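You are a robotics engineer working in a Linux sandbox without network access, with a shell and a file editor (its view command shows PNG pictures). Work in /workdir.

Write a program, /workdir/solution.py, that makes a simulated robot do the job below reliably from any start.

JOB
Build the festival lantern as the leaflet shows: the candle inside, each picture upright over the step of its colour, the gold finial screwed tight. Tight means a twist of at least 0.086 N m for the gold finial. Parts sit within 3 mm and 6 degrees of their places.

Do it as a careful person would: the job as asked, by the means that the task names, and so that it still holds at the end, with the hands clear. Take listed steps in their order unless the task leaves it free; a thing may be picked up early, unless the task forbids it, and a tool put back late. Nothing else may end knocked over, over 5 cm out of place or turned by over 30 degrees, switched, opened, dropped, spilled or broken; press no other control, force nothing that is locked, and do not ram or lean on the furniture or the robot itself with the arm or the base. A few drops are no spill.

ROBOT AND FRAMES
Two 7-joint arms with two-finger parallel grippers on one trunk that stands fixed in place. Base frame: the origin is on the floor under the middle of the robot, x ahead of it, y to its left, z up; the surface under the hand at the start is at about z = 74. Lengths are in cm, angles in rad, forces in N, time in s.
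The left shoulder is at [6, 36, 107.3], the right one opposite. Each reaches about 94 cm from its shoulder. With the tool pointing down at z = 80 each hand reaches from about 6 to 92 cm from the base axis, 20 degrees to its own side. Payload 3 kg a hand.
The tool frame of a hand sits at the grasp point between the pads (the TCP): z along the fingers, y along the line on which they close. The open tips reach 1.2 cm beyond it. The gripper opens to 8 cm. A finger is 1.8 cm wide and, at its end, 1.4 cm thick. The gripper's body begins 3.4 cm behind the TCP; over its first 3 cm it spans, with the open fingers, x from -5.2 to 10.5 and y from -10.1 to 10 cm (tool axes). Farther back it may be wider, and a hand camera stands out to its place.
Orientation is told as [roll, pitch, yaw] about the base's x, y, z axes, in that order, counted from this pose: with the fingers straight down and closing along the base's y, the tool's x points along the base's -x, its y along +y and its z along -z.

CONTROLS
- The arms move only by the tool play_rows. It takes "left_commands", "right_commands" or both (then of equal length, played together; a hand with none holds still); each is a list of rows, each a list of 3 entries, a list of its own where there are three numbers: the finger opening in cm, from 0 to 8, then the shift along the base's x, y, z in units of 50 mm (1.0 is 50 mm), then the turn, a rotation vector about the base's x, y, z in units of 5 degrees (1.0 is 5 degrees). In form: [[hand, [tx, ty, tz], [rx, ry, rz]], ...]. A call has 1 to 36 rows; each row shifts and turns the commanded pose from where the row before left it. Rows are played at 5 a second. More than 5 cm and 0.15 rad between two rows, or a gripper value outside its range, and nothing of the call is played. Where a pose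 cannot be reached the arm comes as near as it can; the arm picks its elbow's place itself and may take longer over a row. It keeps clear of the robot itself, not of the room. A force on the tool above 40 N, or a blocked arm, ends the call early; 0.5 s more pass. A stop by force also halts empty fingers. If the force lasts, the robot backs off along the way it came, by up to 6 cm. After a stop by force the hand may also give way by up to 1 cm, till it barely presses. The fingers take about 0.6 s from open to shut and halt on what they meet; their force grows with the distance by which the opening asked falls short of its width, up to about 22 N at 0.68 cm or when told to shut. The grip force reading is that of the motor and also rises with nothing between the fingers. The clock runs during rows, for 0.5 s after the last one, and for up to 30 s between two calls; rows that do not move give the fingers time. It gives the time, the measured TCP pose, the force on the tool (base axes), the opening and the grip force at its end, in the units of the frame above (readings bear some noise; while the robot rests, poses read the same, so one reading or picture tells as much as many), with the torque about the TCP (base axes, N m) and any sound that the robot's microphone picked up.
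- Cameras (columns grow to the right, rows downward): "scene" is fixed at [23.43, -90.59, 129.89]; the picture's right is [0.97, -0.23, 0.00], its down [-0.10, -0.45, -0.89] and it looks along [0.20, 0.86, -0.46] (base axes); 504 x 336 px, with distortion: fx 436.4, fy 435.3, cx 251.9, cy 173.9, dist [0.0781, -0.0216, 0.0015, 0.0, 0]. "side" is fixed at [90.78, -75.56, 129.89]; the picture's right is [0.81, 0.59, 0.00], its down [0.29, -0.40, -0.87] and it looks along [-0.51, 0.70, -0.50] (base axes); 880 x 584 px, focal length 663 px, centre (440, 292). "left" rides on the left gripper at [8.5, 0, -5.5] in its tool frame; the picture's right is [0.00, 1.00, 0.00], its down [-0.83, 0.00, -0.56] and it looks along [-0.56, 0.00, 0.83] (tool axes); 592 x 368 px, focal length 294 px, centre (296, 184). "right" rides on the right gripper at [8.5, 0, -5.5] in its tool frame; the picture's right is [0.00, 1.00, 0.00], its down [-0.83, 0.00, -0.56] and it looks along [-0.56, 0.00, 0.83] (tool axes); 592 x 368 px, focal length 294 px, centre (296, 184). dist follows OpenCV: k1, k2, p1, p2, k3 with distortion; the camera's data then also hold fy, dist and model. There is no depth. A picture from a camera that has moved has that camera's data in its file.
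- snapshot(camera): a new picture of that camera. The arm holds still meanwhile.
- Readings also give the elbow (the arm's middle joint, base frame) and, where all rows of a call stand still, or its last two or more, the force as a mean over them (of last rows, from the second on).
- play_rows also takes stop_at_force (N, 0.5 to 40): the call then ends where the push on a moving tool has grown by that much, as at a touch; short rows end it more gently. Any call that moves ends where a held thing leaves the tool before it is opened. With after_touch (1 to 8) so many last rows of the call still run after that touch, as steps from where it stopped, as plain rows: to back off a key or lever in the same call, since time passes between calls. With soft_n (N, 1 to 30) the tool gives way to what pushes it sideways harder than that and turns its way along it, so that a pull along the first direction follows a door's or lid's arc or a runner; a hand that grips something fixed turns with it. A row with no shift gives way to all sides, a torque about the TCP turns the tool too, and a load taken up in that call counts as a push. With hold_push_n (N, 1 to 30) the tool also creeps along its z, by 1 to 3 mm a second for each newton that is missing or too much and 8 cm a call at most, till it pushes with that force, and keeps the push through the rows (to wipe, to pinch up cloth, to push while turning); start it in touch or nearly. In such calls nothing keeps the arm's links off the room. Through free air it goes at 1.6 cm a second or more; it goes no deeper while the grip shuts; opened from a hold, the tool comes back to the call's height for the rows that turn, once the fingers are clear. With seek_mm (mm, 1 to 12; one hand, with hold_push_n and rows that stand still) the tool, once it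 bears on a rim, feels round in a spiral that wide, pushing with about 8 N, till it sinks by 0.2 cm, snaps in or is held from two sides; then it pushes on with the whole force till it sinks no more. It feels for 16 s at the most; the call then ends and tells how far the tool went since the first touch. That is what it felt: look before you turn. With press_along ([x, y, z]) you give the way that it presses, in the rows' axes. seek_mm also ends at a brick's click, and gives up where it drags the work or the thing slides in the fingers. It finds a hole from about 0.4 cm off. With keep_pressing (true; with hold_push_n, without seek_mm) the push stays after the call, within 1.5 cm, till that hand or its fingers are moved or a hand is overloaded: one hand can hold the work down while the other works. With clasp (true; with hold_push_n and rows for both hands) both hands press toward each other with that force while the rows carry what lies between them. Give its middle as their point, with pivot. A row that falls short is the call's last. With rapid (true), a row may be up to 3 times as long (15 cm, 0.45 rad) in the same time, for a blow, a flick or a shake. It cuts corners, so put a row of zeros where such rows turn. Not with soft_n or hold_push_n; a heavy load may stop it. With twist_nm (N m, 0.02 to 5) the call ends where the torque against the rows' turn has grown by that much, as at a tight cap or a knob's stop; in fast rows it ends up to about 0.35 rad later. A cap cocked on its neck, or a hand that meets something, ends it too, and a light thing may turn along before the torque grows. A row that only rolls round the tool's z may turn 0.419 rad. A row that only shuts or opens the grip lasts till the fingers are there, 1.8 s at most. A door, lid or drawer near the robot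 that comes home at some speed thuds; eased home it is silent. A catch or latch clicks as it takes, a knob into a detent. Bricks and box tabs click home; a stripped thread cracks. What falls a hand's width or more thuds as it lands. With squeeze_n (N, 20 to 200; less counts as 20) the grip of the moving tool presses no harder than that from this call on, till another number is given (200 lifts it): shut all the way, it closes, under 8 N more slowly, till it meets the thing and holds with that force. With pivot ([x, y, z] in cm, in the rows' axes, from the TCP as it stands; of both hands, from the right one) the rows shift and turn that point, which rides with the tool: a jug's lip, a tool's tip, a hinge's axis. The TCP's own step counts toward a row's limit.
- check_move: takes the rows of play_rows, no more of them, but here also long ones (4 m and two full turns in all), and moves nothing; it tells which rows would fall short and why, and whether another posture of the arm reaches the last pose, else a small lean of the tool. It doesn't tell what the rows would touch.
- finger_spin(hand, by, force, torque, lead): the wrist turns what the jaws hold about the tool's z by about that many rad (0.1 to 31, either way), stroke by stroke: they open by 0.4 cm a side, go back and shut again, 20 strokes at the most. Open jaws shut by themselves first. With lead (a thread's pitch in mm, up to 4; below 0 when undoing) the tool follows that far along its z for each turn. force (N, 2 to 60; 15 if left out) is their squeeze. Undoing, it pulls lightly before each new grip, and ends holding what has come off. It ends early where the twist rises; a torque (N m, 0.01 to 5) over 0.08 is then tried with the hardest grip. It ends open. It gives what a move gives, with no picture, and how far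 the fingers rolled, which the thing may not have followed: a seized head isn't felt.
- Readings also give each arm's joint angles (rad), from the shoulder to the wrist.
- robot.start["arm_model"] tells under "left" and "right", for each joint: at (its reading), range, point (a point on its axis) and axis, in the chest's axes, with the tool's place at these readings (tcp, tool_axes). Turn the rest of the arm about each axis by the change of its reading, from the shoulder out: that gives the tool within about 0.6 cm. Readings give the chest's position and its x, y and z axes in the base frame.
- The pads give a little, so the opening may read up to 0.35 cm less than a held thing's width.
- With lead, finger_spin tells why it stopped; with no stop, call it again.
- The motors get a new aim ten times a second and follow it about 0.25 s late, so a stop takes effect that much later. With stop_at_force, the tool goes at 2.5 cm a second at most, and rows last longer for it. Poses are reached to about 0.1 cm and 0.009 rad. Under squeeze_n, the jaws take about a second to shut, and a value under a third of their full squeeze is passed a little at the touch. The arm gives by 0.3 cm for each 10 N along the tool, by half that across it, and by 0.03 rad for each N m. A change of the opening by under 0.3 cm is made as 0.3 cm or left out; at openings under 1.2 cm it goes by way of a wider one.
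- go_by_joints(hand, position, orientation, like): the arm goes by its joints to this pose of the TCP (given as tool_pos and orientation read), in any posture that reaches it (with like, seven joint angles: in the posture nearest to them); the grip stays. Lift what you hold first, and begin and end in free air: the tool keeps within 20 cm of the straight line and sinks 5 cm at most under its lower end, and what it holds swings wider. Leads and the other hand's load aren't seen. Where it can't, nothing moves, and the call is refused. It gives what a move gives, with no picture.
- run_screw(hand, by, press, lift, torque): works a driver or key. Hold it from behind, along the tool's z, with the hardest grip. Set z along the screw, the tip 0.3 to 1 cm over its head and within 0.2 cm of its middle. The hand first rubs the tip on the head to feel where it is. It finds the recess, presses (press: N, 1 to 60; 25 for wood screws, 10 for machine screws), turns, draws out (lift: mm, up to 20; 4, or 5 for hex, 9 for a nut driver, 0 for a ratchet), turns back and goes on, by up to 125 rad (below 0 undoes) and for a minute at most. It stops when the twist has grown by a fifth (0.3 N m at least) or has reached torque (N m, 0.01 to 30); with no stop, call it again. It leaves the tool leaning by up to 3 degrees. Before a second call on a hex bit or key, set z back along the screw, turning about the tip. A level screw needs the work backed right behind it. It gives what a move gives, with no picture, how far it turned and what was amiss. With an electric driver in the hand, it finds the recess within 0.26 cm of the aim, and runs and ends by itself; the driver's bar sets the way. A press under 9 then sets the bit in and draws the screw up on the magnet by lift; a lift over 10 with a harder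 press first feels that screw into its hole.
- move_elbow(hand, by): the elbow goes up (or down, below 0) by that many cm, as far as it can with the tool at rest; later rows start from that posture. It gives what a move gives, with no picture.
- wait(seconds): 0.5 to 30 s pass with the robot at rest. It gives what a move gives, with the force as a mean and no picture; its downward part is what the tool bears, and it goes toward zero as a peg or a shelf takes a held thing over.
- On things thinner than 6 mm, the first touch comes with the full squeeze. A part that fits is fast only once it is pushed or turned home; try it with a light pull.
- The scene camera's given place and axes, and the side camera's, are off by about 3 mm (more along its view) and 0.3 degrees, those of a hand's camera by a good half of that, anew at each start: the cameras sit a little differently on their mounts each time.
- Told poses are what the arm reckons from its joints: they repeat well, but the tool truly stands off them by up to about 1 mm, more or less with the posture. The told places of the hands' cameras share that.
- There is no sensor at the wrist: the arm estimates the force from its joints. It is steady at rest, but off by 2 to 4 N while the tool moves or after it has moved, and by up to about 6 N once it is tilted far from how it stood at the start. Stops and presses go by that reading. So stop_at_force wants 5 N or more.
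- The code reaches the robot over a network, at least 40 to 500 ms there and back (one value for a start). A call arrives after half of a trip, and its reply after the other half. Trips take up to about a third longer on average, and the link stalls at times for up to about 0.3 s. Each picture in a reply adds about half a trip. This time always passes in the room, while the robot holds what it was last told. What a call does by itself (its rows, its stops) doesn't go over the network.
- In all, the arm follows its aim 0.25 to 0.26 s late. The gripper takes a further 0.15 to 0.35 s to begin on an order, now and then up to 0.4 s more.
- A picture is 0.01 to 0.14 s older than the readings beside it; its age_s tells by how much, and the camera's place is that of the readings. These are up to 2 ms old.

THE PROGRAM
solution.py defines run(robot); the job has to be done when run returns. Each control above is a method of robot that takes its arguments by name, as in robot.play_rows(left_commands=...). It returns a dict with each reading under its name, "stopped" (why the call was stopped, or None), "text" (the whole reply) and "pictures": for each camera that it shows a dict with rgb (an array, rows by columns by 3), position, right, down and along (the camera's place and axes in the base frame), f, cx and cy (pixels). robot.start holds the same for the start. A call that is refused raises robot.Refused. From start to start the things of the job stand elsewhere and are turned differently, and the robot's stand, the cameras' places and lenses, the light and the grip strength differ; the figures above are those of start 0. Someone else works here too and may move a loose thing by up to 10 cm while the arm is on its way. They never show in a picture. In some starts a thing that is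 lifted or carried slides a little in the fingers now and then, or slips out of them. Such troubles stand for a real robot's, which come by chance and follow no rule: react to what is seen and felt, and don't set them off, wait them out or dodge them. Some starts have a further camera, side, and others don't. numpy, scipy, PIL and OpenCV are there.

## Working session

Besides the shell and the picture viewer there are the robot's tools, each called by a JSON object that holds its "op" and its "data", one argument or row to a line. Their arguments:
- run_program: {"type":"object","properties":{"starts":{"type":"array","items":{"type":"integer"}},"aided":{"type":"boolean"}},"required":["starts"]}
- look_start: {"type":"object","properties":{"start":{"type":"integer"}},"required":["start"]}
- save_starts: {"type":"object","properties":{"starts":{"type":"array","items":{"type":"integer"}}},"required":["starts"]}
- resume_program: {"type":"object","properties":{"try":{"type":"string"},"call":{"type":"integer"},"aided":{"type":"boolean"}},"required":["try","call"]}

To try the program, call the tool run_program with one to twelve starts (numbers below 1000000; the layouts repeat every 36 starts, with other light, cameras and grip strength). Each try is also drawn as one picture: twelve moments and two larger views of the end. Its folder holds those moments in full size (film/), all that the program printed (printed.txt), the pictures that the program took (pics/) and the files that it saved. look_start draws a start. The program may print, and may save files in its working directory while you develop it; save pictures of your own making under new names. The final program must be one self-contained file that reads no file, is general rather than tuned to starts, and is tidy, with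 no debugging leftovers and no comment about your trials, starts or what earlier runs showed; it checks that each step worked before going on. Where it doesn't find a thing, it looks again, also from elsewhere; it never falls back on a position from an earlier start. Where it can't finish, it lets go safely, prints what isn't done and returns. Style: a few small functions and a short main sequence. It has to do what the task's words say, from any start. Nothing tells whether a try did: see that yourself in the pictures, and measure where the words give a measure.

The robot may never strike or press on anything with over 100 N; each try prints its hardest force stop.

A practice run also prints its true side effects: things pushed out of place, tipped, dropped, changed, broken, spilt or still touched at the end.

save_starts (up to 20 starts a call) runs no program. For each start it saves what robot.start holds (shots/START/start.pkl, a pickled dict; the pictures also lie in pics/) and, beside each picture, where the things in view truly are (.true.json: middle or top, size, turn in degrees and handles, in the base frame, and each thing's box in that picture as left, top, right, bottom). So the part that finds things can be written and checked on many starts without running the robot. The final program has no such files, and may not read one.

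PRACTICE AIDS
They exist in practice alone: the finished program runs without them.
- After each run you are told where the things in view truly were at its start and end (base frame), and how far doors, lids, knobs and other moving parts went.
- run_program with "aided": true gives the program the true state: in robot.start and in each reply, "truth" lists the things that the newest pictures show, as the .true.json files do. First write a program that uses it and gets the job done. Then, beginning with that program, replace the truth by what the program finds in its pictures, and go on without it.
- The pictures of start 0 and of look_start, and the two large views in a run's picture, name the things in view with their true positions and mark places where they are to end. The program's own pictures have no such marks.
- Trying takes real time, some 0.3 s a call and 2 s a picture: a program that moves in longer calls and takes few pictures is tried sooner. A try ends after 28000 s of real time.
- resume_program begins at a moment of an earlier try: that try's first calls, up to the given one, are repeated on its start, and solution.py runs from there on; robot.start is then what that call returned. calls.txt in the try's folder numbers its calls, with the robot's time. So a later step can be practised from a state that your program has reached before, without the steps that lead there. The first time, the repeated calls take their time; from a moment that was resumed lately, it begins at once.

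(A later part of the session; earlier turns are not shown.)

```bash
cd /workdir && cat src/2_vision.py
```

```text
# ---------------------------------------------------------------- seeing

DOWN = np.diag([-1.0, 1.0, -1.0, 1.0])  # the tool with its fingers straight down
MOUNT = np.array([[0, -0.8271, -0.5621, 8.5], [1, 0, 0, 0], [0, -0.5621, 0.8271, -5.5], [0, 0, 0, 1]])
COLOURS = {  # hue and its spread in degrees, range of saturation, least brightness
    'red': (3, 17, 0.37, 1, 0.08), 'orange': (28, 10, 0.45, 1, 0.2), 'gold': (45, 15, 0.42, 1, 0.12),
    'yellow': (56, 12, 0.4, 1, 0.2), 'blue': (217, 20, 0.3, 1, 0.1), 'purple': (272, 24, 0.25, 1, 0.12),
    'cream': (65, 42, 0.085, 0.4, 0.3), 'green': (152, 22, 0.25, 1, 0.1)}
CELL = 0.5  # of the grid on which parts are looked for
BOARD_TINT = np.array([0.62, 1, 0.82])


def colour_masks(image):
    hue, saturation, value = cv2.split(cv2.cvtColor(cv2.GaussianBlur(image, (0, 0), 0.7) / 255, cv2.COLOR_RGB2HSV))
    return {name: np.float32((abs(wrap(hue - mean, 360)) < spread) & (saturation > pale)
                             & (saturation <= rich) & (value > dark))
            for name, (mean, spread, pale, rich, dark) in COLOURS.items()}


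def without_cast(image):
    """Balances the colours on the green board, where enough of it shows."""
    board = image[colour_masks(image)['green'] > 0] + 1
    if len(board) < 3000:
        return image
    return image * np.float32(np.clip(BOARD_TINT / np.median(board / board[:, 1:2], axis=0), 0.88, 1.12))


def finger_solids(gap):
    tip = box('finger', (-0.95, 0.95), (gap / 2 - 0.05, gap / 2 + 1.6), (-0.7, 1.05))[0][1]
    root = box('finger', (-1.25, 1.25), (gap / 2 + 0.6, gap / 2 + 2.9), (-3.4, -2.2))[0][1]
    return around([('finger', tip), ('finger', np.vstack([tip[tip[:, 2] < 0], root]))], 2)


class View:
    """A picture from a hand, with the camera's pose and a mask for each colour."""

    def __init__(self, picture, gap, correction):
        axes = np.column_stack([picture[key] for key in ('right', 'down', 'along')])
        self.told = pose(picture['position'], Rotation.from_matrix(axes).as_rotvec())
        self.camera = self.told @ correction
        self.tool = self.told @ inv(MOUNT)
        self.focal = picture['f']
        self.centre = np.array([picture['cx'], picture['cy']]) - 0.5
        self.image = np.asarray(picture['rgb'], np.float32)
        self.masks = colour_masks(without_cast(self.image))
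        self.clear = np.zeros(self.image.shape[:2], np.float32)
        self.clear[3:-3, 3:-3] = 1
        self.blank(self.clear, [put(self.tool, corners) for _, corners in finger_solids(gap)])

    def blank(self, mask, solids, margin=1):
        for corners in solids:
            outline = cv2.convexHull(np.int32(self.project(corners).round()))
            cv2.fillConvexPoly(mask, outline, 0)
            cv2.polylines(mask, [outline], True, 0, margin)

    def without(self, parts):
        """Gives the view with the colours of these parts rubbed out."""
        view = copy(self)
        view.masks = {hue: mask.copy() for hue, mask in self.masks.items()}
        for part in parts:
            for hue in set(part.shape.colours) & set(COLOURS):
                solids = [put(part.pose, corners) for colour, corners in part.shape.solids if colour == hue]
                for mask in {'gold': ('gold', 'yellow'), 'yellow': ('gold', 'yellow')}.get(hue, [hue]):
                    view.blank(view.masks[mask], solids, 5)
        return view

    def patches_of(self, part, others):
        """Gives the view with a panel's picture painted over in its colour, and blind where other parts show."""
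        view = copy(self)
        view.masks = {hue: self.masks[hue].copy() for hue in set(part.shape.hues) & set(COLOURS)}
        for mask in view.masks.values() if part.thin else ():
            for outline in cv2.findContours(np.uint8(mask), cv2.RETR_EXTERNAL, cv2.CHAIN_APPROX_SIMPLE)[0]:
                cv2.fillConvexPoly(mask, cv2.convexHull(outline), 1)
        free = self.clear.copy()
        self.blank(free, [put(other.pose, corners) for other in others for _, corners in other.shape.solids])
        view.clear = self.clear * np.max([free, *view.masks.values()], axis=0)
        return view

    def project(self, points):
        return self.pixels_of(put(inv(self.camera), points))

    def pixels_of(self, local):
        return local[..., :2] / np.maximum(local[..., 2:], 0.5) * self.focal + self.centre

    def far_points(self, pixels):
        return put(self.camera, np.insert((pixels - self.centre) / self.focal, 2, 1, axis=-1) * 100)


def sample(image, pixels):
    return cv2.remap(image, np.float32(pixels), None, cv2.INTER_LINEAR, borderMode=cv2.BORDER_REPLICATE)


def visible_edges(view, part, scene, creases):
    """Gives a part's edge points that show in a view, their pixels and their outward normals."""
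    shape, eye = part.shape, view.camera[:3, 3]
    index = shape.edges_facing(put(inv(part.pose), eye), creases)
    points = put(part.pose, shape.points[index])
    pixels = view.project(points)
    along = view.project(points + 0.01 * shape.tangents[index] @ part.pose[:3, :3].T) - pixels
    normals = along[:, ::-1] * (1, -1) / (norm(along, axis=1, keepdims=True) + 1e-12)
    outward = pixels - view.project(put(part.pose, shape.centres[index]))
    normals *= np.sign((normals * outward).sum(1, keepdims=True))
    shows = sample(view.clear, pixels[None])[0] > 0.99
    if part.racked and tilt_of(part.pose) < 0.3:
        shows &= points[:, 2] > RACK
    for thing in {part, *scene}:
        shows[shows] = ~thing.hides(eye, points[shows])
        if not creases:
            beside = view.far_points(pixels[shows] + 2.5 * normals[shows])
            shows[shows] = ~thing.hides(eye, beside, shape.hues[index[shows]])
    if not creases:
        shows &= np.isin(shape.hues[index], list(COLOURS))
    return index[shows], pixels[shows], normals[shows]


def nearest_edges(view, part, scene, stage):
    """Looks across each edge for where the part's colour ends, or else for a step in the picture.

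    Gives the edge points, their normals, and the places found along these (NaN for none),
    both scaled so that a miss of 1 is the stage's whole reach.
    """
    by_colour, width, reach = stage
    reach = max(reach, min(30, width * view.focal / norm(part.middle() - view.camera[:3, 3])))
    index, pixels, normals = visible_edges(view, part, scene, not by_colour)
    if not len(index):
        return np.zeros((0, 3)), normals, np.zeros(0)
    steps = np.arange(-reach - 1.5, reach + 1.6, 0.5)
    lines = pixels[:, None] + steps[:, None] * normals[:, None]
    if by_colour:
        hues = part.shape.hues[index]
        profile = sum(sample(view.masks[hue], lines) * (hues == hue)[:, None] for hue in set(hues))
        slope, least = profile[:, :-3] - profile[:, 3:], 0.5
    else:
        along = normals[:, None, ::-1] * (1, -1)
        profile = sum(sample(view.image, lines + k * along) for k in (-1.2, 0, 1.2)) / 3
        slope, least = norm(profile[:, 3:] - profile[:, :-3], axis=2), 8
    before, at, after = slope[:, :-2], slope[:, 1:-1], slope[:, 2:]
    peaks = (at >= before) & (at > after) & (at > least) & (at > 0.25 * at.max(1, keepdims=True))
    peaks &= sample(view.clear, lines)[:, 2:-3] > 0.99
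    offsets = steps[1:-4] + 0.75 + 0.25 * (before - after) / np.minimum(before - 2 * at + after, -1e-6)
    offsets = np.where(peaks, offsets, np.inf)
    best = offsets[np.arange(len(index)), abs(offsets).argmin(1)]
    places = np.where(np.isfinite(best), best + (pixels * normals).sum(1), np.nan)
    return part.shape.points[index], normals / reach, places / reach


def misses(views, edges, frame, swell=0):
    """Gives how far each edge point is off if its part stands at frame and shows swell pixels too wide."""
    return np.concatenate([(view.project(put(frame, points)) * normals).sum(1) + swell * norm(normals, axis=1) - places
                           for view, (points, normals, places) in zip(views, edges)])


def settle(errors_of, change):
    """Finds the change, in units of its spread, that best removes the errors, outliers aside."""
    def residuals(change):
        errors = 4 * errors_of(change)
        errors = errors[np.isfinite(errors)]
        return np.r_[np.sign(errors) * np.sqrt(np.log1p(errors ** 2) * min(1, 100 / (len(errors) + 1))), change]

    return least_squares(residuals, change, method='lm', ftol=1e-4).x


OUTLINE = ((True, 0.9, 8), (True, 0.5, 5), (True, 0.25, 3.5))  # by colour, reach in cm, least reach in pixels
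CREASES = ((False, 0.9, 8), (False, 0.4, 5))
DETAIL = ((False, 0, 4), (False, 0, 2.5), (False, 0, 1.5))


def fit(part, views, scene, spread, stages=OUTLINE + DETAIL, expected=None, pivot=None):
    """Moves a part onto its edges in the views.

    spread tells how far it may be from its expected pose, along its axes and turned about the pivot.
    """
    expected = part.pose if expected is None else expected
    about = expected @ (pose(part.shape.middle) if pivot is None else pivot)
    local, change = inv(about) @ expected, np.zeros(7)

    def placed(change):
        return about @ pose(*(change[:6] * spread).reshape(2, 3)) @ local

    for stage in stages:
        edges = [nearest_edges(view, part, scene, stage) for view in views]
        change = settle(lambda change: misses(views, edges, placed(change), 0.3 * change[6]), change)
        part.pose = placed(change)


def outline_match(part, views, scene, stage=(True, 0.16, 3)):
    """Gives the share of the part's outline that shows where it should, and how long that outline is."""
    edges = [nearest_edges(view, part, scene, stage) for view in views]
    errors = misses(views, edges, part.pose)
    return (abs(errors) < 0.75).sum() / (len(errors) + 5), len(errors)


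def find_correction(view, gap):
    """Works out from the outer edges of the dark finger pads how the camera truly sits on its hand."""
    grey = np.log(cv2.GaussianBlur(view.image.mean(2), (0, 0), 0.7) + 5)
    edge = np.vstack([np.linspace((0.84, 0.935, -0.39), (0.84, 0.935, 0.73), 12),
                      np.linspace((0.63, 0.825, -0.56), (-0.69, 0.825, -0.56), 12)]) + (0, gap / 2, 0)
    points = put(inv(MOUNT), np.vstack([edge, edge * (1, -1, 1)]))
    outward, best = np.sign(points[:, :1]) * (1.2, 0), np.zeros(3)
    for step in (0.045, 0.006):
        shifts = best + step * np.mgrid[-15:16, -15:16, -15:16].reshape(3, -1).T
        pixels = view.pixels_of(points - shifts[:, None])
        best = shifts[(sample(grey, pixels + outward) - sample(grey, pixels - outward)).sum(1).argmax()]
    return pose(best)


def probes(part, count=40):
    """Gives points just inside a part and points beside it, their hues, and +1 or -1 for which."""
    random, shape = np.random.default_rng(0), part.shape
    index = random.choice(np.flatnonzero(np.isin(shape.hues, list(COLOURS))), count)
    inside = shape.points[index] + np.clip(0.5 * (shape.centres - shape.points)[index], -0.4, 0.4)
    angles, axes = np.arange(count) * 2 * np.pi / count, [0, 2 if part.thin else 1]
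    ways = np.c_[np.cos(angles), np.sin(angles)]
    ways /= abs(ways).max(1, keepdims=True)
    beside, half = inside.copy(), (shape.high - shape.middle)[axes]
    beside[:, axes] = shape.middle[axes] + ways * (half + 0.9)
    if part.thin:
        inside[:, axes] = shape.middle[axes] + ways * (half - np.resize((0.5, 1.5), (count, 1)))
    return np.vstack([inside, beside]), np.tile(shape.hues[index], 2), np.repeat([1, -1], count)


def colours_at(views, points, hues):
    """Gives for each point how many views show it at all, and how many show it in each of the hues."""
    counts = 0
    for view in views:
        pixels = view.project(points).reshape(len(points), -1, 2)
        counts = counts + np.array([sample(mask * view.clear, pixels) for mask in (1, *map(view.masks.get, hues))])
    return counts.reshape(-1, *points.shape[:-1])


def colour_match(part, views):
    """Tells how well the part's colours show at its pose, and not beside it."""
    points, hues, signs = probes(part)
    hues, index = np.unique(hues, return_inverse=True)
    counts = colours_at(views, put(part.pose, points), hues)
    return np.choose(index, counts[1:]) @ signs / (1 + len(points) / 4 + counts[0].sum() / 2)


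def likely_poses(part, views, stances, low, high, count):
    """Gives the few distinct poses, shifted from a stance by between low and high, at which the part's colours show best."""
    points, hues, signs = probes(part)
    hues, index = np.unique(hues, return_inverse=True)
    cells = np.int32([put(stance, points) / CELL + 0.5 for stance in stances] + np.array(1000)) - 1000
    first, size = cells.min((0, 1)), np.int32(np.subtract(high, low) / CELL) + 1
    grid = np.moveaxis(np.indices(size + cells.max((0, 1)) - first), 0, -1)
    counts = colours_at(views, (grid + first) * CELL + low, hues)
    stride = 2 if len(stances) > 100 else 1
    shares = sliding_window_view(counts[1:] / (counts[0] + 0.5), size, (1, 2, 3))[..., ::stride, ::stride, ::stride]
    ranked = []
    for stance, probed in zip(stances, cells - first):
        scores = np.tensordot(np.float32(signs), shares[(index, *probed.T)], 1)
        scores -= np.maximum(np.arange(scores.shape[2]) * stride * CELL + TABLE - BOARD, 0)
        for k in np.argpartition(-scores.ravel(), 30)[:30]:
            ranked.append((scores.flat[k], low + np.multiply(np.unravel_index(k, scores.shape), stride * CELL), stance))
    poses = []
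    for _, shift, stance in sorted(ranked, key=lambda entry: -entry[0])[:1000]:
        frame = pose(shift) @ stance
        if len(poses) < count and all(norm((frame - other)[:3]) > 1.2 for other in poses):
            poses.append(frame)
    return poses


def stances_of(part, upset):
    """Gives the ways in which a part stands on the board, or if it is upset, stands, leans or lies on the table."""
    count = 1 if part.turns == ROUND else 24 // part.turns
    stances = [spin(k * np.pi / 12) for k in range(count)]
    if upset:
        yaws = np.arange(0, 6.2, np.pi / (6 if part.turns == ROUND else 12))
        skews = np.arange(6 if part.thin else 1) * np.pi / 6
        stances += [spin(yaw) @ roll(tilt) @ pitch(skew) for yaw, tilt, skew in product(yaws, part.tilts, skews)]
    return [part.resting(stance, TABLE if upset else BOARD) for stance in stances]


def spread_of(slack, upset):
    """Gives how far a loose part may be off a guess that is good to about slack."""
    return np.array([slack, slack, 0.7, 0.2, 0.2, 0.2] if upset else [slack, slack, 0.07, 0.004, 0.004, 0.2])


def search(part, views, scene, near=None, hints=()):
    """Finds a part near a point, or anywhere on the table, and gives how well it matches (0 to 2)."""
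    low, high = ((16, -52), (88, 54)) if near is None else (near[:2] - 11, near[:2] + 11)
    others = [other for other in scene if other is not part]
    rest = [view.without(others) for view in views]
    patches = [view.patches_of(part, others) for view in rest]
    results, known = [], [] if part.pose is None else [part.pose]
    upward = sum(frame[:3, 2] for frame in known) + np.array([0, 0, 0.3])
    for upset in (False, True):
        guesses = likely_poses(part, patches, stances_of(part, upset), (*low, 0), (*high, 4 * upset), 3 + 5 * upset)
        for part.pose in [*known, *hints, *guesses]:
            fit(part, rest, scene, spread_of(1, upset), OUTLINE + OUTLINE[-1:])
            doubt = 0.05 * upset + 0.08 * np.clip(part.corners()[:, 2].min() - BOARD, 0, 3)
            results.append((outline_match(part, rest, scene)[0] + colour_match(part, patches) - doubt, part.pose, upset))
        score, part.pose, upset = max(results, key=lambda result: result[0])
        if score > 1.25 and near is None and part.turns != ROUND:
            break
    part.pose = max((part.pose @ end for end in part.ends), key=lambda frame: frame[:3, 2] @ upward)
    fit(part, views, scene, spread_of(0.2, upset), DETAIL)
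    return score


def find_top(panel, views, scene):
    """Turns a panel's frame round if its cut corners, which mark its foot, show at the other end."""
    bulges, before = [], panel.pose
    for panel.pose in (before @ end for end in panel.ends):
        edges = [nearest_edges(view, panel, scene, (True, 0.3, 3)) for view in views]
        errors, heights = misses(views, edges, panel.pose), np.concatenate([edge[0][:, 2] for edge in edges])
        at_cuts = errors[(abs(heights - 0.2) < 0.15) & np.isfinite(errors)]
        bulges.append(abs(np.nanmedian(errors) - np.median(at_cuts)) if len(at_cuts) > 8 else 0.14)
    panel.pose = before @ panel.ends[int(bulges[0] > bulges[1] + 0.06)]


def find_board(board, views):
    """Lays the board over the green that the views show, and gives the share of its outline that matches."""
    grid = np.dstack(np.meshgrid(np.arange(10, 100, 0.5), np.arange(-60, 65, 0.5), BOARD))
    green = sum(sample((view.masks['green'] - 0.4) * view.clear, view.project(grid)) for view in views)
    cover = cv2.blur(green.clip(-0.4, 0.4), tuple(np.int32(4 * board.shape.high[:2])))
    board.pose = pose(grid.reshape(-1, 3)[cover.argmax()])
    for stages in (OUTLINE[:1] * 3, OUTLINE):
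        fit(board, views, [], spread_of(1, False), stages)
    return outline_match(board, views, [], (True, 0.4, 4))[0]
```

```bash
cd /workdir && cat src/3_arm.py
```

```text
# ---------------------------------------------------------------- moving

class Arm:
    """One arm with its gripper and camera."""

    def __init__(self, robot, side):
        self.robot, self.side, self.readings = robot, side, robot.start
        self.sign = 1 if side == 'left' else -1
        self.model = robot.start['arm_model'][side]
        self.chest = pose(robot.start['chest position'], turn_of(np.transpose(robot.start['chest axes'])))
        self.shoulder = put(self.chest, self.model['point'][1])
        self.opening = 8.0
        self.correction = np.eye(4)  # from the camera's told pose to its true one
        self.load = self.source = None  # the part in the fingers, and where it was taken
        self.grasp = self.hold = None  # the tool's pose in its frame as meant, and its pose in the tool's as seen
        self.pinch = 0  # the gap of the fingers on it

    def read(self, name):
        return np.array(self.readings[f'{self.side}_{name}'])

    def tool(self):
        turn = Rotation.from_euler('xyz', self.read('orientation')).as_rotvec()
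        return pose(self.read('tool_pos'), turn) @ DOWN

    def coordinates(self, tool):
        """Gives position, lean and yaw, the yaw unwound as the wrist can take it."""
        lean, yaw = lean_and_yaw(tool @ DOWN)
        easy = self.easy_yaw(tool[:3, 3])
        return np.r_[tool[:3, 3], lean, easy + wrap(yaw - easy)]

    def easy_yaw(self, point):
        x, y, _ = point - self.shoulder
        return np.arctan2(y, x) - self.sign * np.pi / 4

    def tool_at(self, angles):
        frame, model = self.chest, self.model
        for point, axis, angle in zip(np.array(model['point']), np.array(model['axis']), angles - model['at']):
            turned = pose(turn=axis * angle)
            frame = frame @ pose(point - put(turned, point)) @ turned
        return frame @ pose(model['tcp'], turn_of(np.transpose(model['tool_axes'])))

    def posture(self, tool):
        """Gives the joint angles that reach a pose with the elbow straight up."""
        def errors(angles):
            miss = inv(tool) @ self.tool_at(angles)
            return np.r_[miss[:3, 3], 30 * turn_of(miss), 3 * angles[2]]

        x, y, _ = tool[:3, 3] - self.shoulder
        first, limits = -self.sign * np.arctan2(y, x), np.transpose(self.model['range'])
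        guess = np.clip((first, 0, 0, 2, 0, 1.1, first + self.sign * self.coordinates(tool)[6]), *limits)
        return least_squares(errors, guess, bounds=limits, ftol=1e-4).x

    def waypoints(self, path, step, turn_step=0.12):
        frames = [path[0]]
        for a, b in zip(map(self.coordinates, path), map(self.coordinates, path[1:])):
            turn = norm(b[3:6] - a[3:6]) + abs(b[6] - a[6])
            count = int(np.ceil(max(norm(b[:3] - a[:3]) / step, turn / turn_step, 1e-6)))
            frames += [pose(c[:3], c[3:6]) @ spin(c[6]) @ DOWN for c in np.linspace(a, b, count + 1)[1:]]
        return frames

    def rows(self, path, *steps):
        frames = self.waypoints(path, *steps)
        return [[self.opening, list((b - a)[:3, 3] / 5), list(np.degrees(turn_of(b @ inv(a))) / 5)]
                for a, b in zip(frames, frames[1:])]

    def strain(self, tool):
        """Rates how awkward a pose is for the arm; above about 15 it is hardly in reach."""
        stretch = norm(self.wrist(tool) - self.shoulder)
        twist = self.coordinates(tool)[6] - self.easy_yaw(tool[:3, 3])
        excess = ((stretch - 62) / 2.2, (28 - stretch) / 3, (22 - stretch) * 2, (twist / 1.5) ** 2,
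                  tilt_of(tool @ DOWN) / 0.4, (-self.sign * (tool[1, 3] + 3) - 4) / 8)
        return (np.maximum(excess, 0) ** 2).sum()

    def wrist(self, tool):
        """Gives the middle of the wrist, which stands off the tool's axis toward the shoulder."""
        flange = put(tool, (0, 0, -20.7))
        aside = np.cross(np.cross(tool[:3, 2], self.shoulder - flange), tool[:3, 2])
        return flange + 8.8 * aside / norm(aside)

    def note(self, readings):
        """Keeps new readings, and makes sure that what was held is still there."""
        self.readings = readings
        if self.load and (self.read('finger_gap') < 0.4 * self.pinch or 'left the tool' in str(readings['stopped'])):
            part, self.load = self.load, None
            part.pose = self.tool() @ self.hold
            raise Setback(f'the {part.name} left the fingers')

    def play(self, rows, **options):
        """Plays the rows and tells whether they ran to their end."""
        for k in range(0, len(rows), 36):
            self.note(self.robot.play_rows(**{f'{self.side}_commands': rows[k:k + 36]}, **options))
            if self.readings['stopped']:
                return False
        return True

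    def move(self, *path, step=4.0, start=None, **options):
        return self.play(self.rows([self.tool() if start is None else start, *path], step), **options)

    def can_follow(self, *path):
        rows = self.rows([self.tool(), *path], 30, 0.7)
        return 'short' not in self.robot.check_move(**{f'{self.side}_commands': rows})['text']

    def straighten(self):
        """Brings the elbow back up, with the tool in its place, if it has drifted out to the side."""
        tool = self.tool()
        across = np.cross(self.wrist(tool) - self.shoulder, (0, 0, 1))
        if abs((self.read('elbow') - self.shoulder) @ across) > 5 * norm(across):
            with suppress(self.robot.Refused):
                self.note(self.robot.go_by_joints(
                    hand=self.side, position=self.read('tool_pos').tolist(),
                    orientation=self.read('orientation').tolist(), like=self.posture(tool).tolist()))

    def grip(self, opening):
        self.opening = opening
        self.play([[opening, [0, 0, 0], [0, 0, 0]]] * 2)

    def press(self):
        self.play([[self.opening, [0, 0, 0], [0, 0, 0]]] * 8, hold_push_n=10, press_along=[0, 0, -1])

    def drag(self, *path):
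        """Goes down till the fingertips press on something, and slides it along a level path."""
        self.move(up(-5) @ self.tool(), step=0.2, stop_at_force=6)
        self.press()
        self.play(self.rows(path, 0.4, 0.05), hold_push_n=10, press_along=[0, 0, -1])
        self.move(up(4) @ self.tool(), step=1)

    def screw(self, twist):
        """Turns what stands between the fingers clockwise, stroke by stroke; gives why it stopped, if it did."""
        self.readings = self.robot.finger_spin(hand=self.side, by=25, force=15, torque=twist, lead=1)
        return self.readings['stopped']

    def look(self):
        picture = self.robot.snapshot(camera=self.side)['pictures'][self.side]
        return View(picture, float(self.read('finger_gap')), self.correction)

    def calibrate(self):
        self.correction = find_correction(self.look(), float(self.read('finger_gap')))


def camera_at(point, yaw, slant):
    """Gives the tool pose that puts the camera at point, its view slant off the vertical."""
    tool = spin(yaw) @ pitch(np.arcsin(-MOUNT[0, 2]) - slant) @ DOWN
    return pose(point - tool[:3, :3] @ MOUNT[:3, 3]) @ tool


def hand_boxes(opening):
    """Gives boxes (lowest and highest corner) that hold the hand, in the tool's frame."""
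    half = opening / 2
    return np.array([[(-1, half, -1), (1, half + 1.45, 1.2)], [(-1, -half - 1.45, -1), (1, -half, 1.2)],
                     [(-1.2, half, -3.4), (1.2, half + 2.7, -1)], [(-1.2, -half - 2.7, -3.4), (1.2, -half, -1)],
                     [(-3.1, -10.2, -12), (3.1, 10.2, -3.4)], [(-5.2, -1.8, -12), (10.5, 1.8, -3.5)],
                     [(-7, -7, -32), (7, 7, -12)]])


class Room:
    """What a hand has to keep clear of: points on the edges of things, and balls (x, y, z, radius) for the rest."""
    WALL = np.array([(0, 1052, 15, 1000)])  # on the board's left, as near as it may be
    LEAFLET = np.array([(22.5 + 0.73 * z, y, z, 2) for y in range(-8, 52, 3) for z in range(0, 26, 3)])

    def __init__(self, board, things, arms):
        self.board = board
        self.points = np.vstack([put(thing.pose, thing.shape.wire) for thing in (board, *things)])
        bounds = np.vstack([self.WALL, self.LEAFLET])
        feet = [(*arm.shoulder[:2], z, 7.5) for arm in arms for z in np.linspace(TABLE, arm.shoulder[2], 9)]
        self.balls = np.vstack([np.c_[put(board.pose, bounds[:, :3]), bounds[:, 3]], feet])

    def floor(self, points):
        """Gives the height of the board or the table under each point."""
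        over = abs(put(inv(self.board.pose), points)) < self.board.shape.high
        return np.where(over[..., 0] & over[..., 1], BOARD, TABLE)

    def tipped(self, hinge, width, length):
        """Gives how the frame at a lying panel's rim comes to stand once a finger presses on the panel near it."""
        if tilt_of(hinge) > 0.45:
            return hinge
        corners = put(hinge, list(product((-width / 2, width / 2), (0, length), [0])))
        corners[:, 2] = self.floor(corners)
        under = put(inv(hinge), self.points)
        under = under[(abs(under - (0, length / 2, -2.5)) < (width / 2, length / 2, 3)).all(1)]
        faces = ConvexHull(np.vstack([under, put(inv(hinge), corners), (0, length / 2, -20)])).equations
        faces, finger = faces[faces[:, 2] > 0.7], np.array([0, length - 7.3, 0])
        x, y, _, depth = max(faces / faces[:, 2:3], key=lambda face: face[:3] @ finger + face[3])
        return hinge @ pose(finger - (0, 0, y * finger[1] + depth), (-y, x, 0)) @ pose(-finger)

    def headroom(self, arm, tool, boxes):
        """Gives the least distance from the wrist and from boxes that ride on the tool to the things and the floor."""
        corners, wrist = put(tool, np.where(CUBE[:, None], boxes[:, 1], boxes[:, 0])), arm.wrist(tool)
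        near = self.points[((self.points > corners.min((0, 1)) - 2) & (self.points < corners.max((0, 1)) + 8)).all(1)]
        return min(distances(put(inv(tool), near), boxes).min(initial=9), (corners[..., 2] - self.floor(corners)).min(),
                   norm(near - wrist, axis=1).min(initial=wrist[2] - BOARD) - 7.5)

    def effort(self, arm, tools, opening):
        """Rates how awkward and how cramped these poses are; infinite if one of them won't do."""
        strain, boxes, gap = max(map(arm.strain, tools)), hand_boxes(opening), np.inf
        for tool in tools:
            if strain > 25 or gap < 0.2:
                break
            to_balls = distances(put(inv(tool), self.balls[:, :3]), boxes) - self.balls[:, 3]
            gap = min(gap, self.headroom(arm, tool, boxes), to_balls.min())
        return np.inf if strain > 25 or gap < 0.2 else strain + 4 * max(1.2 - gap, 0)


CUBE = np.array(list(product((False, True), repeat=3)))


def distances(points, boxes):
    """Gives the distance from each point to the nearest of the boxes."""
    outside = np.maximum(np.maximum(boxes[:, :1] - points, points - boxes[:, 1:]), 0)
    return np.sqrt(np.einsum('bpk,bpk->bp', outside, outside).min(0))
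```

```bash
cd /workdir && sed -n 1,400p src/4_job.py
```

```text
# ---------------------------------------------------------------- the job

TRIES = 12
TWIST = 0.15  # N m, safely over the 0.086 that count as tight
HOVER = 0.6  # how far above its first contact a part is lined up
FIRM = np.array([0.2, 0.2, 0.08, 0.003, 0.003, 0.03])  # spread of a part that stands in the lantern
LEANING = np.array([0.08, 0.08, 0.03, 0.01, 0.01, 0.04])  # spread of a post about its foot
GRIPPED = np.array([0.15, 0.08, 0.3, 0.008, 0.012, 0.008])  # spread of a part in the fingers
PITCHES = (0, -0.13, 0.13, -0.26, 0.26, -0.42, 0.42)  # of the hand against the part's axis
BITE = 1.75  # how far a finger reaches past the rim of a panel that it levers up
LOOKOUTS = (((-17, 19, 0, 0.1), (-9, 19, 0, 0.5)),  # x and y from the plinth, yaw and slant of the left camera
            ((-10, 32, -QUARTER, 0.45), (10, 20, -QUARTER, 0.45)),
            ((-16, 12, 0, 0.4), (3, 30, -1.2, 0.35)))


def backed(tool, distance):
    return tool @ up(-distance)


def at_height(tool, height):
    return up(max(height - tool[2, 3], 0)) @ tool


def apart(a, b):
    """Gives the distance and the angle between two poses."""
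    return norm((a - b)[:3, 3]), norm(turn_of(inv(a) @ b))


def between(path, step):
    """Gives poses along a path of level poses, at most step apart."""
    poses = path[:1]
    for a, b in zip(path, path[1:]):
        shift, turn = (b - a)[:3, 3], turn_of(inv(a) @ b)
        count = 1 + int(max(norm(shift), 6 * norm(turn)) / step)
        poses += [pose(shift * k) @ a @ pose(turn=turn * k) for k in np.arange(1, count + 1) / count]
    return poses


def variants(part):
    return [spin(2 * np.pi * k / part.turns) for k in range(part.turns)]


def clear_of_palm(part, grasp):
    return backed(grasp, max(-2.8 - put(inv(grasp), part.shape.corners)[:, 2].min(), 0))


def grasp_of(part, angle, aside=0):
    """Gives the tool's pose in the part's frame, pitched by angle."""
    height = part.grip + (2.7 if part.thin else 0.7) * abs(np.sin(angle))
    return clear_of_palm(part, pose((aside, 0, height)) @ pitch(angle) @ DOWN)


def ways_to(part, places):
    """Gives the grasps that bring a standing part to one of the places, each with its goals and a cost."""
    goals = [place @ turn for place in places for turn in variants(part)]
    return [(grasp_of(part, angle, aside), goals, 15 * abs(angle) + 3 * abs(aside))
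            for aside in ((0, -2.3, 2.3) if part.thin else (0,)) for angle in PITCHES]


def upset_cost(stance):
    """Rates how far a panel in a slot is from upright; on its side it is turned best with its top away from the robot."""
    return 20 * tilt_of(stance) - 10 * stance[0, 2]


def ways_to_rack(panel, slots):
    """Gives grasps all round a panel's rim, with the goals at which it stands in a slot, at best upright."""
    ways, inner = [], panel.shape.high - panel.shape.middle - 1.3
    stances = [turn @ panel.resting(pitch(k * QUARTER), 0) for k in range(4) for turn in variants(panel)]
    for x, z, angle in product(*[(-1, -0.5, 0, 0.5, 1)] * 2, np.arange(16) * np.pi / 8):
        grasp = clear_of_palm(panel, pose(panel.shape.middle + inner * (x, 0, z)) @ pitch(angle) @ DOWN)
        rim = (abs(grasp[:3, 3] - panel.shape.middle) - inner)[::2].max()
        if max(abs(x), abs(z)) == 1 and -0.1 < rim < 0.6:
            ways += [(grasp, [slot @ stance for slot in slots], upset_cost(stance))
                     for stance in stances if tilt_of(stance @ grasp @ DOWN) < 0.8]
    return ways


def least_height(lean):
    """Gives how high over the floor the TCP of a leaning hand has to be."""
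    return 1.2 * np.cos(lean) + abs(np.sin(lean)) + 0.45


def ways_upright(part, spots):
    """Gives the grasps for a lying part, each with the goals at which it stands or falls upright and a cost."""
    ways, floor = [], part.corners()[:, 2].min()
    for end, waist, lean, side in product(part.ends, part.waists, (0.8, 0.6, 0.4, 0.2, 0), (0, np.pi)):
        angle = tilt_of(part.pose @ end) - lean
        rise = max(floor + least_height(lean) - put(part.pose @ end, (0, 0, waist))[2], 0)
        grasp = pose((-rise, 0, waist)) @ pitch(-angle) @ spin(side) @ DOWN
        tilt = 0 if part.name == 'post' else max(angle - (0.8 if side else 0.43), 0)
        stance = part.resting(pitch(tilt), 0)
        stance = up(max(least_height(angle - tilt) - (stance @ grasp)[2, 3], 0)) @ stance @ inv(end)
        goals = [spot @ spin(k * np.pi / 6) @ stance for spot in spots for k in range(12)]
        if tilt < 0.75:
            ways.append((end @ grasp, goals, 25 * tilt + 3 * tilt_of(end)))
    return ways


def ways_aside(part, spots):
    """Gives grasps from above, turned any way, that carry a lying part as it lies to one of the spots."""
    ways, floor = [], part.corners()[:, 2].min()
    heading = np.arctan2(part.pose[1, 2], part.pose[0, 2])
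    stance = part.resting(pose(turn=turn_of(part.pose)), 0)
    goals = [spot @ spin(k * np.pi / 3) @ stance for spot in spots for k in range(6)]
    heights = (1.3, 3.7, 6.2, 8.7, 11.1) if part.name == 'post' else (0.4 * part.shape.high[2],)
    for height, yaw, angle in product(heights, np.arange(16) * np.pi / 8, (0, 0.35, -0.35, 0.7, -0.7)):
        point = at_height(pose(put(part.pose, (0, 0, height))), floor + least_height(angle))
        grasp = inv(part.pose) @ point @ spin(heading + yaw) @ pitch(angle) @ DOWN
        if part.span(grasp) < 6:
            ways.append((grasp, goals, 35 + 3 * part.span(grasp)))
    return ways


def face_of(panel):
    """Gives the frame in the middle of a lying panel with z up and y toward its top."""
    return spin(np.pi * (panel.pose[2, 1] > 0)) @ pose(panel.shape.middle) @ roll(QUARTER)


def hinge_of(panel, rim):
    """Gives the frame under a lying panel's rim (0 is its foot) with y across the panel, and the size along x and y."""
    width, length = np.roll((panel.shape.high - panel.shape.low)[::2], rim)
    return face_of(panel) @ spin(rim * QUARTER) @ pose((0, -length / 2, -THICKNESS / 2)), width, length


def levering(panel, place, room, rim, side):
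    """Gives the openings and tool poses that take up a lying panel.

    One finger presses near the rim and so tips the panel; the other gets behind the raised rim.
    The jaws then close step by step while the hand swings the panel up about the low one.
    """
    hinge, width, length = hinge_of(panel, rim)
    hinge = room.tipped(place @ hinge, width, length)
    slope = np.arctan2(hinge[2, 1], hinge[2, 2])
    first = max(0.26, slope - 0.15)
    gaps = [*np.arange((THICKNESS + BITE * np.cos(first)) / np.sin(first), THICKNESS, -0.33), THICKNESS]
    path = []
    for gap in gaps:
        angle = np.arctan2(BITE, gap) + np.arcsin(THICKNESS / np.hypot(BITE, gap))
        rise = angle - first - (0.3 + slope - first) * min((angle - first) / 0.75, 1)
        edge = hinge @ roll(rise) @ pose((0, length, 0))
        path.append((gap, edge @ roll(-angle) @ pose((0, -gap / 2, 1.2 - BITE)) @ spin(side) @ DOWN))
    return path if 0.15 < slope < 1.2 and abs(hinge[2, 0]) < 0.25 else []


def brinks(board, panel):
    """Gives the poses in which a panel juts over the board's edge far enough to be tipped, each with that rim."""
    half = board.shape.high
    edges = ([(half[0], y, QUARTER) for y in range(-30, 31, 2)] + [(-half[0], y, -QUARTER) for y in range(-30, 31, 2)]
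             + [(x, -half[1], 0) for x in (-2, 0, 2)])
    for (x, y, yaw), rim in product(edges, range(4)):
        hinge, _, length = hinge_of(panel, rim)
        if rim % 2 or yaw >= 0:  # little of the table is left on the robot's side
            yield board.pose @ pose((x, y, 0)) @ spin(yaw) @ pose((0, -0.37 * length, 0)) @ inv(hinge), rim


def tidy_pose(part):
    """Stands a part that is nearly upright straight, and turns a leaning round one so that a grasp is level."""
    lean, yaw = lean_and_yaw(part.pose)
    if norm(lean) < (0.08 if part.turns == ROUND else 0.025):
        lean = np.zeros(3)
    if part.turns == ROUND and lean.any():
        yaw += wrap(np.arctan2(-lean[0], lean[1]) - yaw, 2 * np.pi / part.turns)
    part.pose = pose(part.middle(), lean) @ spin(yaw) @ pose(-part.shape.middle)


class Job:
    def __init__(self, robot):
        self.robot = robot
        self.arms = [Arm(robot, 'left'), Arm(robot, 'right')]
        self.board, self.plinth, self.parts = make_kit()
        self.lookouts = cycle(LOOKOUTS)
        self.tried = Counter()  # how often each part was gone for by each arm in each way
        self.tight = False

    def scene(self):
        return [part for part in (self.plinth, *self.parts) if part.pose is not None]

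    def built(self):
        return [self.plinth, *(part for part in self.parts if part.seated)]

    def due(self):
        """Gives the parts that the leaflet's next step still needs; those that have failed again and again go last."""
        loose = [part for part in self.parts if not part.seated]
        return sorted((part for part in loose if part.step == loose[0].step), key=lambda part: self.tried[part] // 2)

    def lantern(self):
        return Part('lantern', joined(*self.built()), pose=self.plinth.pose)

    # ------------------------------------------------------------ getting about

    def room(self, *skip):
        return Room(self.board, [part for part in self.scene() if part not in skip], self.arms)

    def park(self, but=None):
        """Takes the arms out of the way."""
        for arm in self.arms:
            spot = pose((48, 42 * arm.sign - 4, 117)) @ DOWN
            if arm is not but and apart(arm.tool(), spot)[0] > 2:
                self.cross(arm, spot)

    def travel(self, arm, goal):
        self.park(but=arm)
        self.cross(arm, goal)

    def reach(self, arm, goal):
        self.travel(arm, goal)
        if apart(arm.tool(), goal)[0] > 1:
            raise Setback(f'the {arm.side} arm falls short of its aim')

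    def route(self, arm, goal):
        """Gives the ends of the lowest safe way across to above the goal."""
        start, boxes = arm.tool(), hand_boxes(8)
        if self.board.pose is None:
            return start, goal
        if arm.load:
            held = put(arm.hold, arm.load.shape.corners)
            boxes = np.vstack([boxes, [[held.min(0), held.max(0)]]])
        room = self.room(arm.load)
        for height in [*np.arange(goal[2, 3], 116, 1.5), 116]:
            leg = at_height(start, height), at_height(goal, height)
            if all(room.headroom(arm, tool, boxes) > 1.8 for tool in arm.waypoints(leg, 2, 0.2)):
                break
        return leg

    def cross(self, arm, goal):
        """Goes up, across, and down to the goal."""
        leg, step = self.route(arm, goal), 3 if arm.load else 4
        arrived = arm.move(*leg, step=step)
        arm.straighten()
        if not arrived or (apart(arm.tool(), goal)[0] > 0.4 and not arm.move(goal, step=step)):
            raise Setback(f'the {arm.side} arm was stopped on its way')

    # ------------------------------------------------------------ finding things

    def survey(self):
        """Looks over the table, each time from other spots, and finds the lantern and the loose parts."""
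        views = []
        centre = (55, 0) if self.plinth.pose is None else self.plinth.pose[:2, 3]
        for arm, (x, y, yaw, slant) in product(self.arms, next(self.lookouts)):
            spot = np.clip(centre[0] + x, 34, 72), np.clip(centre[1] + y * arm.sign, -44, 36), 118
            arm.opening = 8
            self.travel(arm, camera_at(spot, yaw * arm.sign, slant))
            views.append(arm.look())
        self.find_lantern(views)
        self.find_loose([part for part in self.parts if not part.seated], views)
        fitted = self.built()[1:]
        for part in fitted:
            share, length = outline_match(part, views, self.scene(), (True, 0.4, 4))
            part.seated = share > 0.3 or length < 30
        self.find_loose([part for part in fitted if not part.seated], views)
        self.pair_posts()

    def find_lantern(self, views):
        if self.board.pose is None and find_board(self.board, views) < 0.3:
            self.board.pose = None
            raise Setback('the board is not to be seen')
        lantern, before = self.lantern(), self.plinth.pose
        score = search(lantern, views, [])
        unmoved = before is not None and max(apart(before, lantern.pose)) < 1
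        if score < (0.4 if unmoved else 0.7):
            raise Setback('the lantern is not to be seen')
        self.move_lantern(lantern.pose)

    def move_lantern(self, place):
        for part in self.built()[1:]:
            part.pose = place @ inv(self.plinth.pose) @ part.pose
        self.plinth.pose = place

    def find_loose(self, parts, views):
        for part in sorted(parts, key=lambda part: -part.shape.high[:2].min()):
            before = part.pose
            if search(part, views, self.scene(), hints=self.free_slots(part) if part.thin else ()) < 0.9:
                part.pose = before

    def pair_posts(self):
        """Gives each free corner the standing post that is as far to the left among the others."""
        posts = [part for part in self.scene() if part.name == 'post' and part.home is None]
        places = sorted((post.pose for post in posts), key=lambda place: place[1, 3])
        for post, place in zip(sorted(posts, key=lambda post: self.seat_of(post)[1, 3]), places):
            post.pose = place

    def free_spots(self, part):
        """Gives a few bare spots on the board, well away from tall things and not far from the part."""
        spots = put(self.board.pose, np.mgrid[-10:13:2, -30:31:2, :1].reshape(3, -1).T)
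        points = self.room(part).points
        points = points[points[:, 2] > BOARD + 0.3]
        room = (norm(spots[:, None, :2] - points[:, :2], axis=2) - 0.7 * (points[:, 2] - BOARD)).min(1)
        order = 0.08 * norm(spots - part.middle(), axis=1) - room.clip(None, 6 + part.shape.high[0])
        chosen = []
        for spot in spots[np.argsort(order)]:
            if len(chosen) < 4 and all(norm(spot - other) > 7 for other in chosen):
                chosen.append(spot)
        return [pose(spot) for spot in chosen]

    def free_slots(self, panel):
        points = np.vstack([put(part.pose, part.shape.wire) for part in self.scene() if part is not panel])
        slots = [self.board.pose @ slot for slot in SLOTS]
        return [slot for slot in slots if not (abs(put(inv(slot), points)[:, :2]) < (4.6, 1)).all(1).any()]

    def look_from_two_sides(self, arm, hover):
        room, views = self.room(), []
        asides = {y: up(2) @ hover @ pose((0, y * arm.sign, 0)) for y in (-7, 7, -4, 4)}
        best = min(asides, key=lambda y: room.effort(arm, [asides[y]], 8) - abs(y))
        for tool in (asides[best], hover):
            self.travel(arm, tool)
            views.append(arm.look())
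        return views

    def look_for(self, arm, part, hover):
        """Measures a loose part from beside and from where the hand hovers, and gives the views."""
        before, views = part.pose, self.look_from_two_sides(arm, hover)
        if search(part, views, self.scene(), part.middle()) < 0.9:
            part.pose = None
            raise Setback(f'the {part.name} is not where it was')
        tidy_pose(part)
        part.pose = min((part.pose @ turn for turn in variants(part)), key=lambda frame: apart(frame, before)[1])
        return views

    def locate(self, arm, part, hover):
        """Measures a loose part and tells whether it is as was thought."""
        before = part.pose
        self.look_for(arm, part, hover)
        distance, angle = apart(part.pose, before)
        return distance < 0.8 and angle < (0.1 if part.lies() else 0.3)

    def viewpoint(self, part, place):
        """Gives an arm and its pose for a close look at a part at this place."""
        room, options = self.room(), []
        middle, face = put(place, part.shape.middle), place[:3, 1] * part.thin
        for arm, yaw, slant, distance in product(self.arms, np.arange(12) * np.pi / 6, (0.1, 0.4, 0.7), (21, 27)):
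            along = (camera_at(np.zeros(3), yaw, slant) @ MOUNT)[:3, 2]
            tool = camera_at(middle - distance * along, yaw, slant)
            options.append((room.effort(arm, [tool], 8) + distance / 3 - 15 * abs(along @ face), arm, tool))
        return min(options, key=lambda option: option[0])[1:]

    def inspect(self, part):
        """Looks closely at a part that has been astray, to learn how it lies and which end of a panel is its top."""
        arm, tool = self.viewpoint(part, part.pose)
        arm.opening = 8
        views = self.look_for(arm, part, tool)
        if part.thin:
            fit(self.board, views, self.scene(), (0.3, 0.3, 0.02, 0.001, 0.001, 0.004), OUTLINE[-1:] + DETAIL)
            find_top(part, views, self.scene())

    def measure_lantern(self, views, part):
        """Makes sure that the lantern is still there, and updates its pose and that of what the part rests on."""
        lantern, built = self.lantern(), self.built()
        rest = [other for other in self.scene() if other not in built]
        fit(lantern, views, rest, FIRM)
        share, length = outline_match(lantern, views, rest)
        if share < 0.4 and length > 60:
            raise Setback('the lantern is not where it was')
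        if part.covers and any(arm.load for arm in self.arms):
            return
        self.move_lantern(lantern.pose)
        for other in part.rests_on:
            spread = LEANING if other.name == 'post' else FIRM
            if outline_match(other, views, self.scene())[1] > 15:
                fit(other, views, self.scene(), spread, OUTLINE[-2:] + DETAIL, lantern.pose @ other.seat, np.eye(4))
                if outline_match(other, views, self.scene())[0] < 0.35:
                    raise Setback(f'a {other.name} is out of its place')

    def seat_of(self, part):
        """Gives where the part belongs, going by the tops of what it rests on."""
        seat = self.plinth.pose @ part.seat
        if not part.rests_on:
            return seat
        tops = [pyramid('', (1, other.shape.high[2]))[0][1] for other in part.rests_on]
        meant = np.vstack([put(self.plinth.pose @ other.seat, top) for other, top in zip(part.rests_on, tops)])
        found = np.vstack([put(other.pose, top) for other, top in zip(part.rests_on, tops)])
        a, b = meant - meant.mean(0), found - found.mean(0)
        angle = np.arctan2(np.cross(a, b)[:, 2].sum(), (a * b)[:, :2].sum())
        return pose(found.mean(0)) @ spin(angle) @ pose(-meant.mean(0)) @ seat

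    def sits(self, part, views):
        """Tells whether the views show the part in its seat, or somewhere on its thread, and if so updates its pose."""
        before, play = part.pose, part.thread / 2
        part.pose = seat = up(play) @ self.seat_of(part)
        fit(part, views, self.scene(), (0.15, 0.15, 0.15 + play, 0.02, 0.02, 0.05))
        x, y, z = part.middle() - put(seat, part.shape.middle)
        share, length = outline_match(part, views, self.scene())
        shows = (share > 0.4 or length < 20) and outline_match(part, views, self.scene(), (False, 0, 1))[0] > 0.45
        if shows and norm((x, y, max(abs(z) - play, 0))) < 0.45 and apart(seat, part.pose)[1] < 0.09:
            return True
        part.pose = before
        return False

    def confirm(self, arm, part, hover):
        """Makes sure from two sides that the part is in its seat."""
        views = self.look_from_two_sides(arm, hover)
        self.measure_lantern(views, part)
        part.seated = self.sits(part, views)
        if not part.seated:
            raise Setback(f'the {part.name} does not sit in its place')

    def fell_home(self, part):
        """Tells whether a part that got lost, or that was last seen over its seat, is in it."""
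        seat = self.seat_of(part)
```

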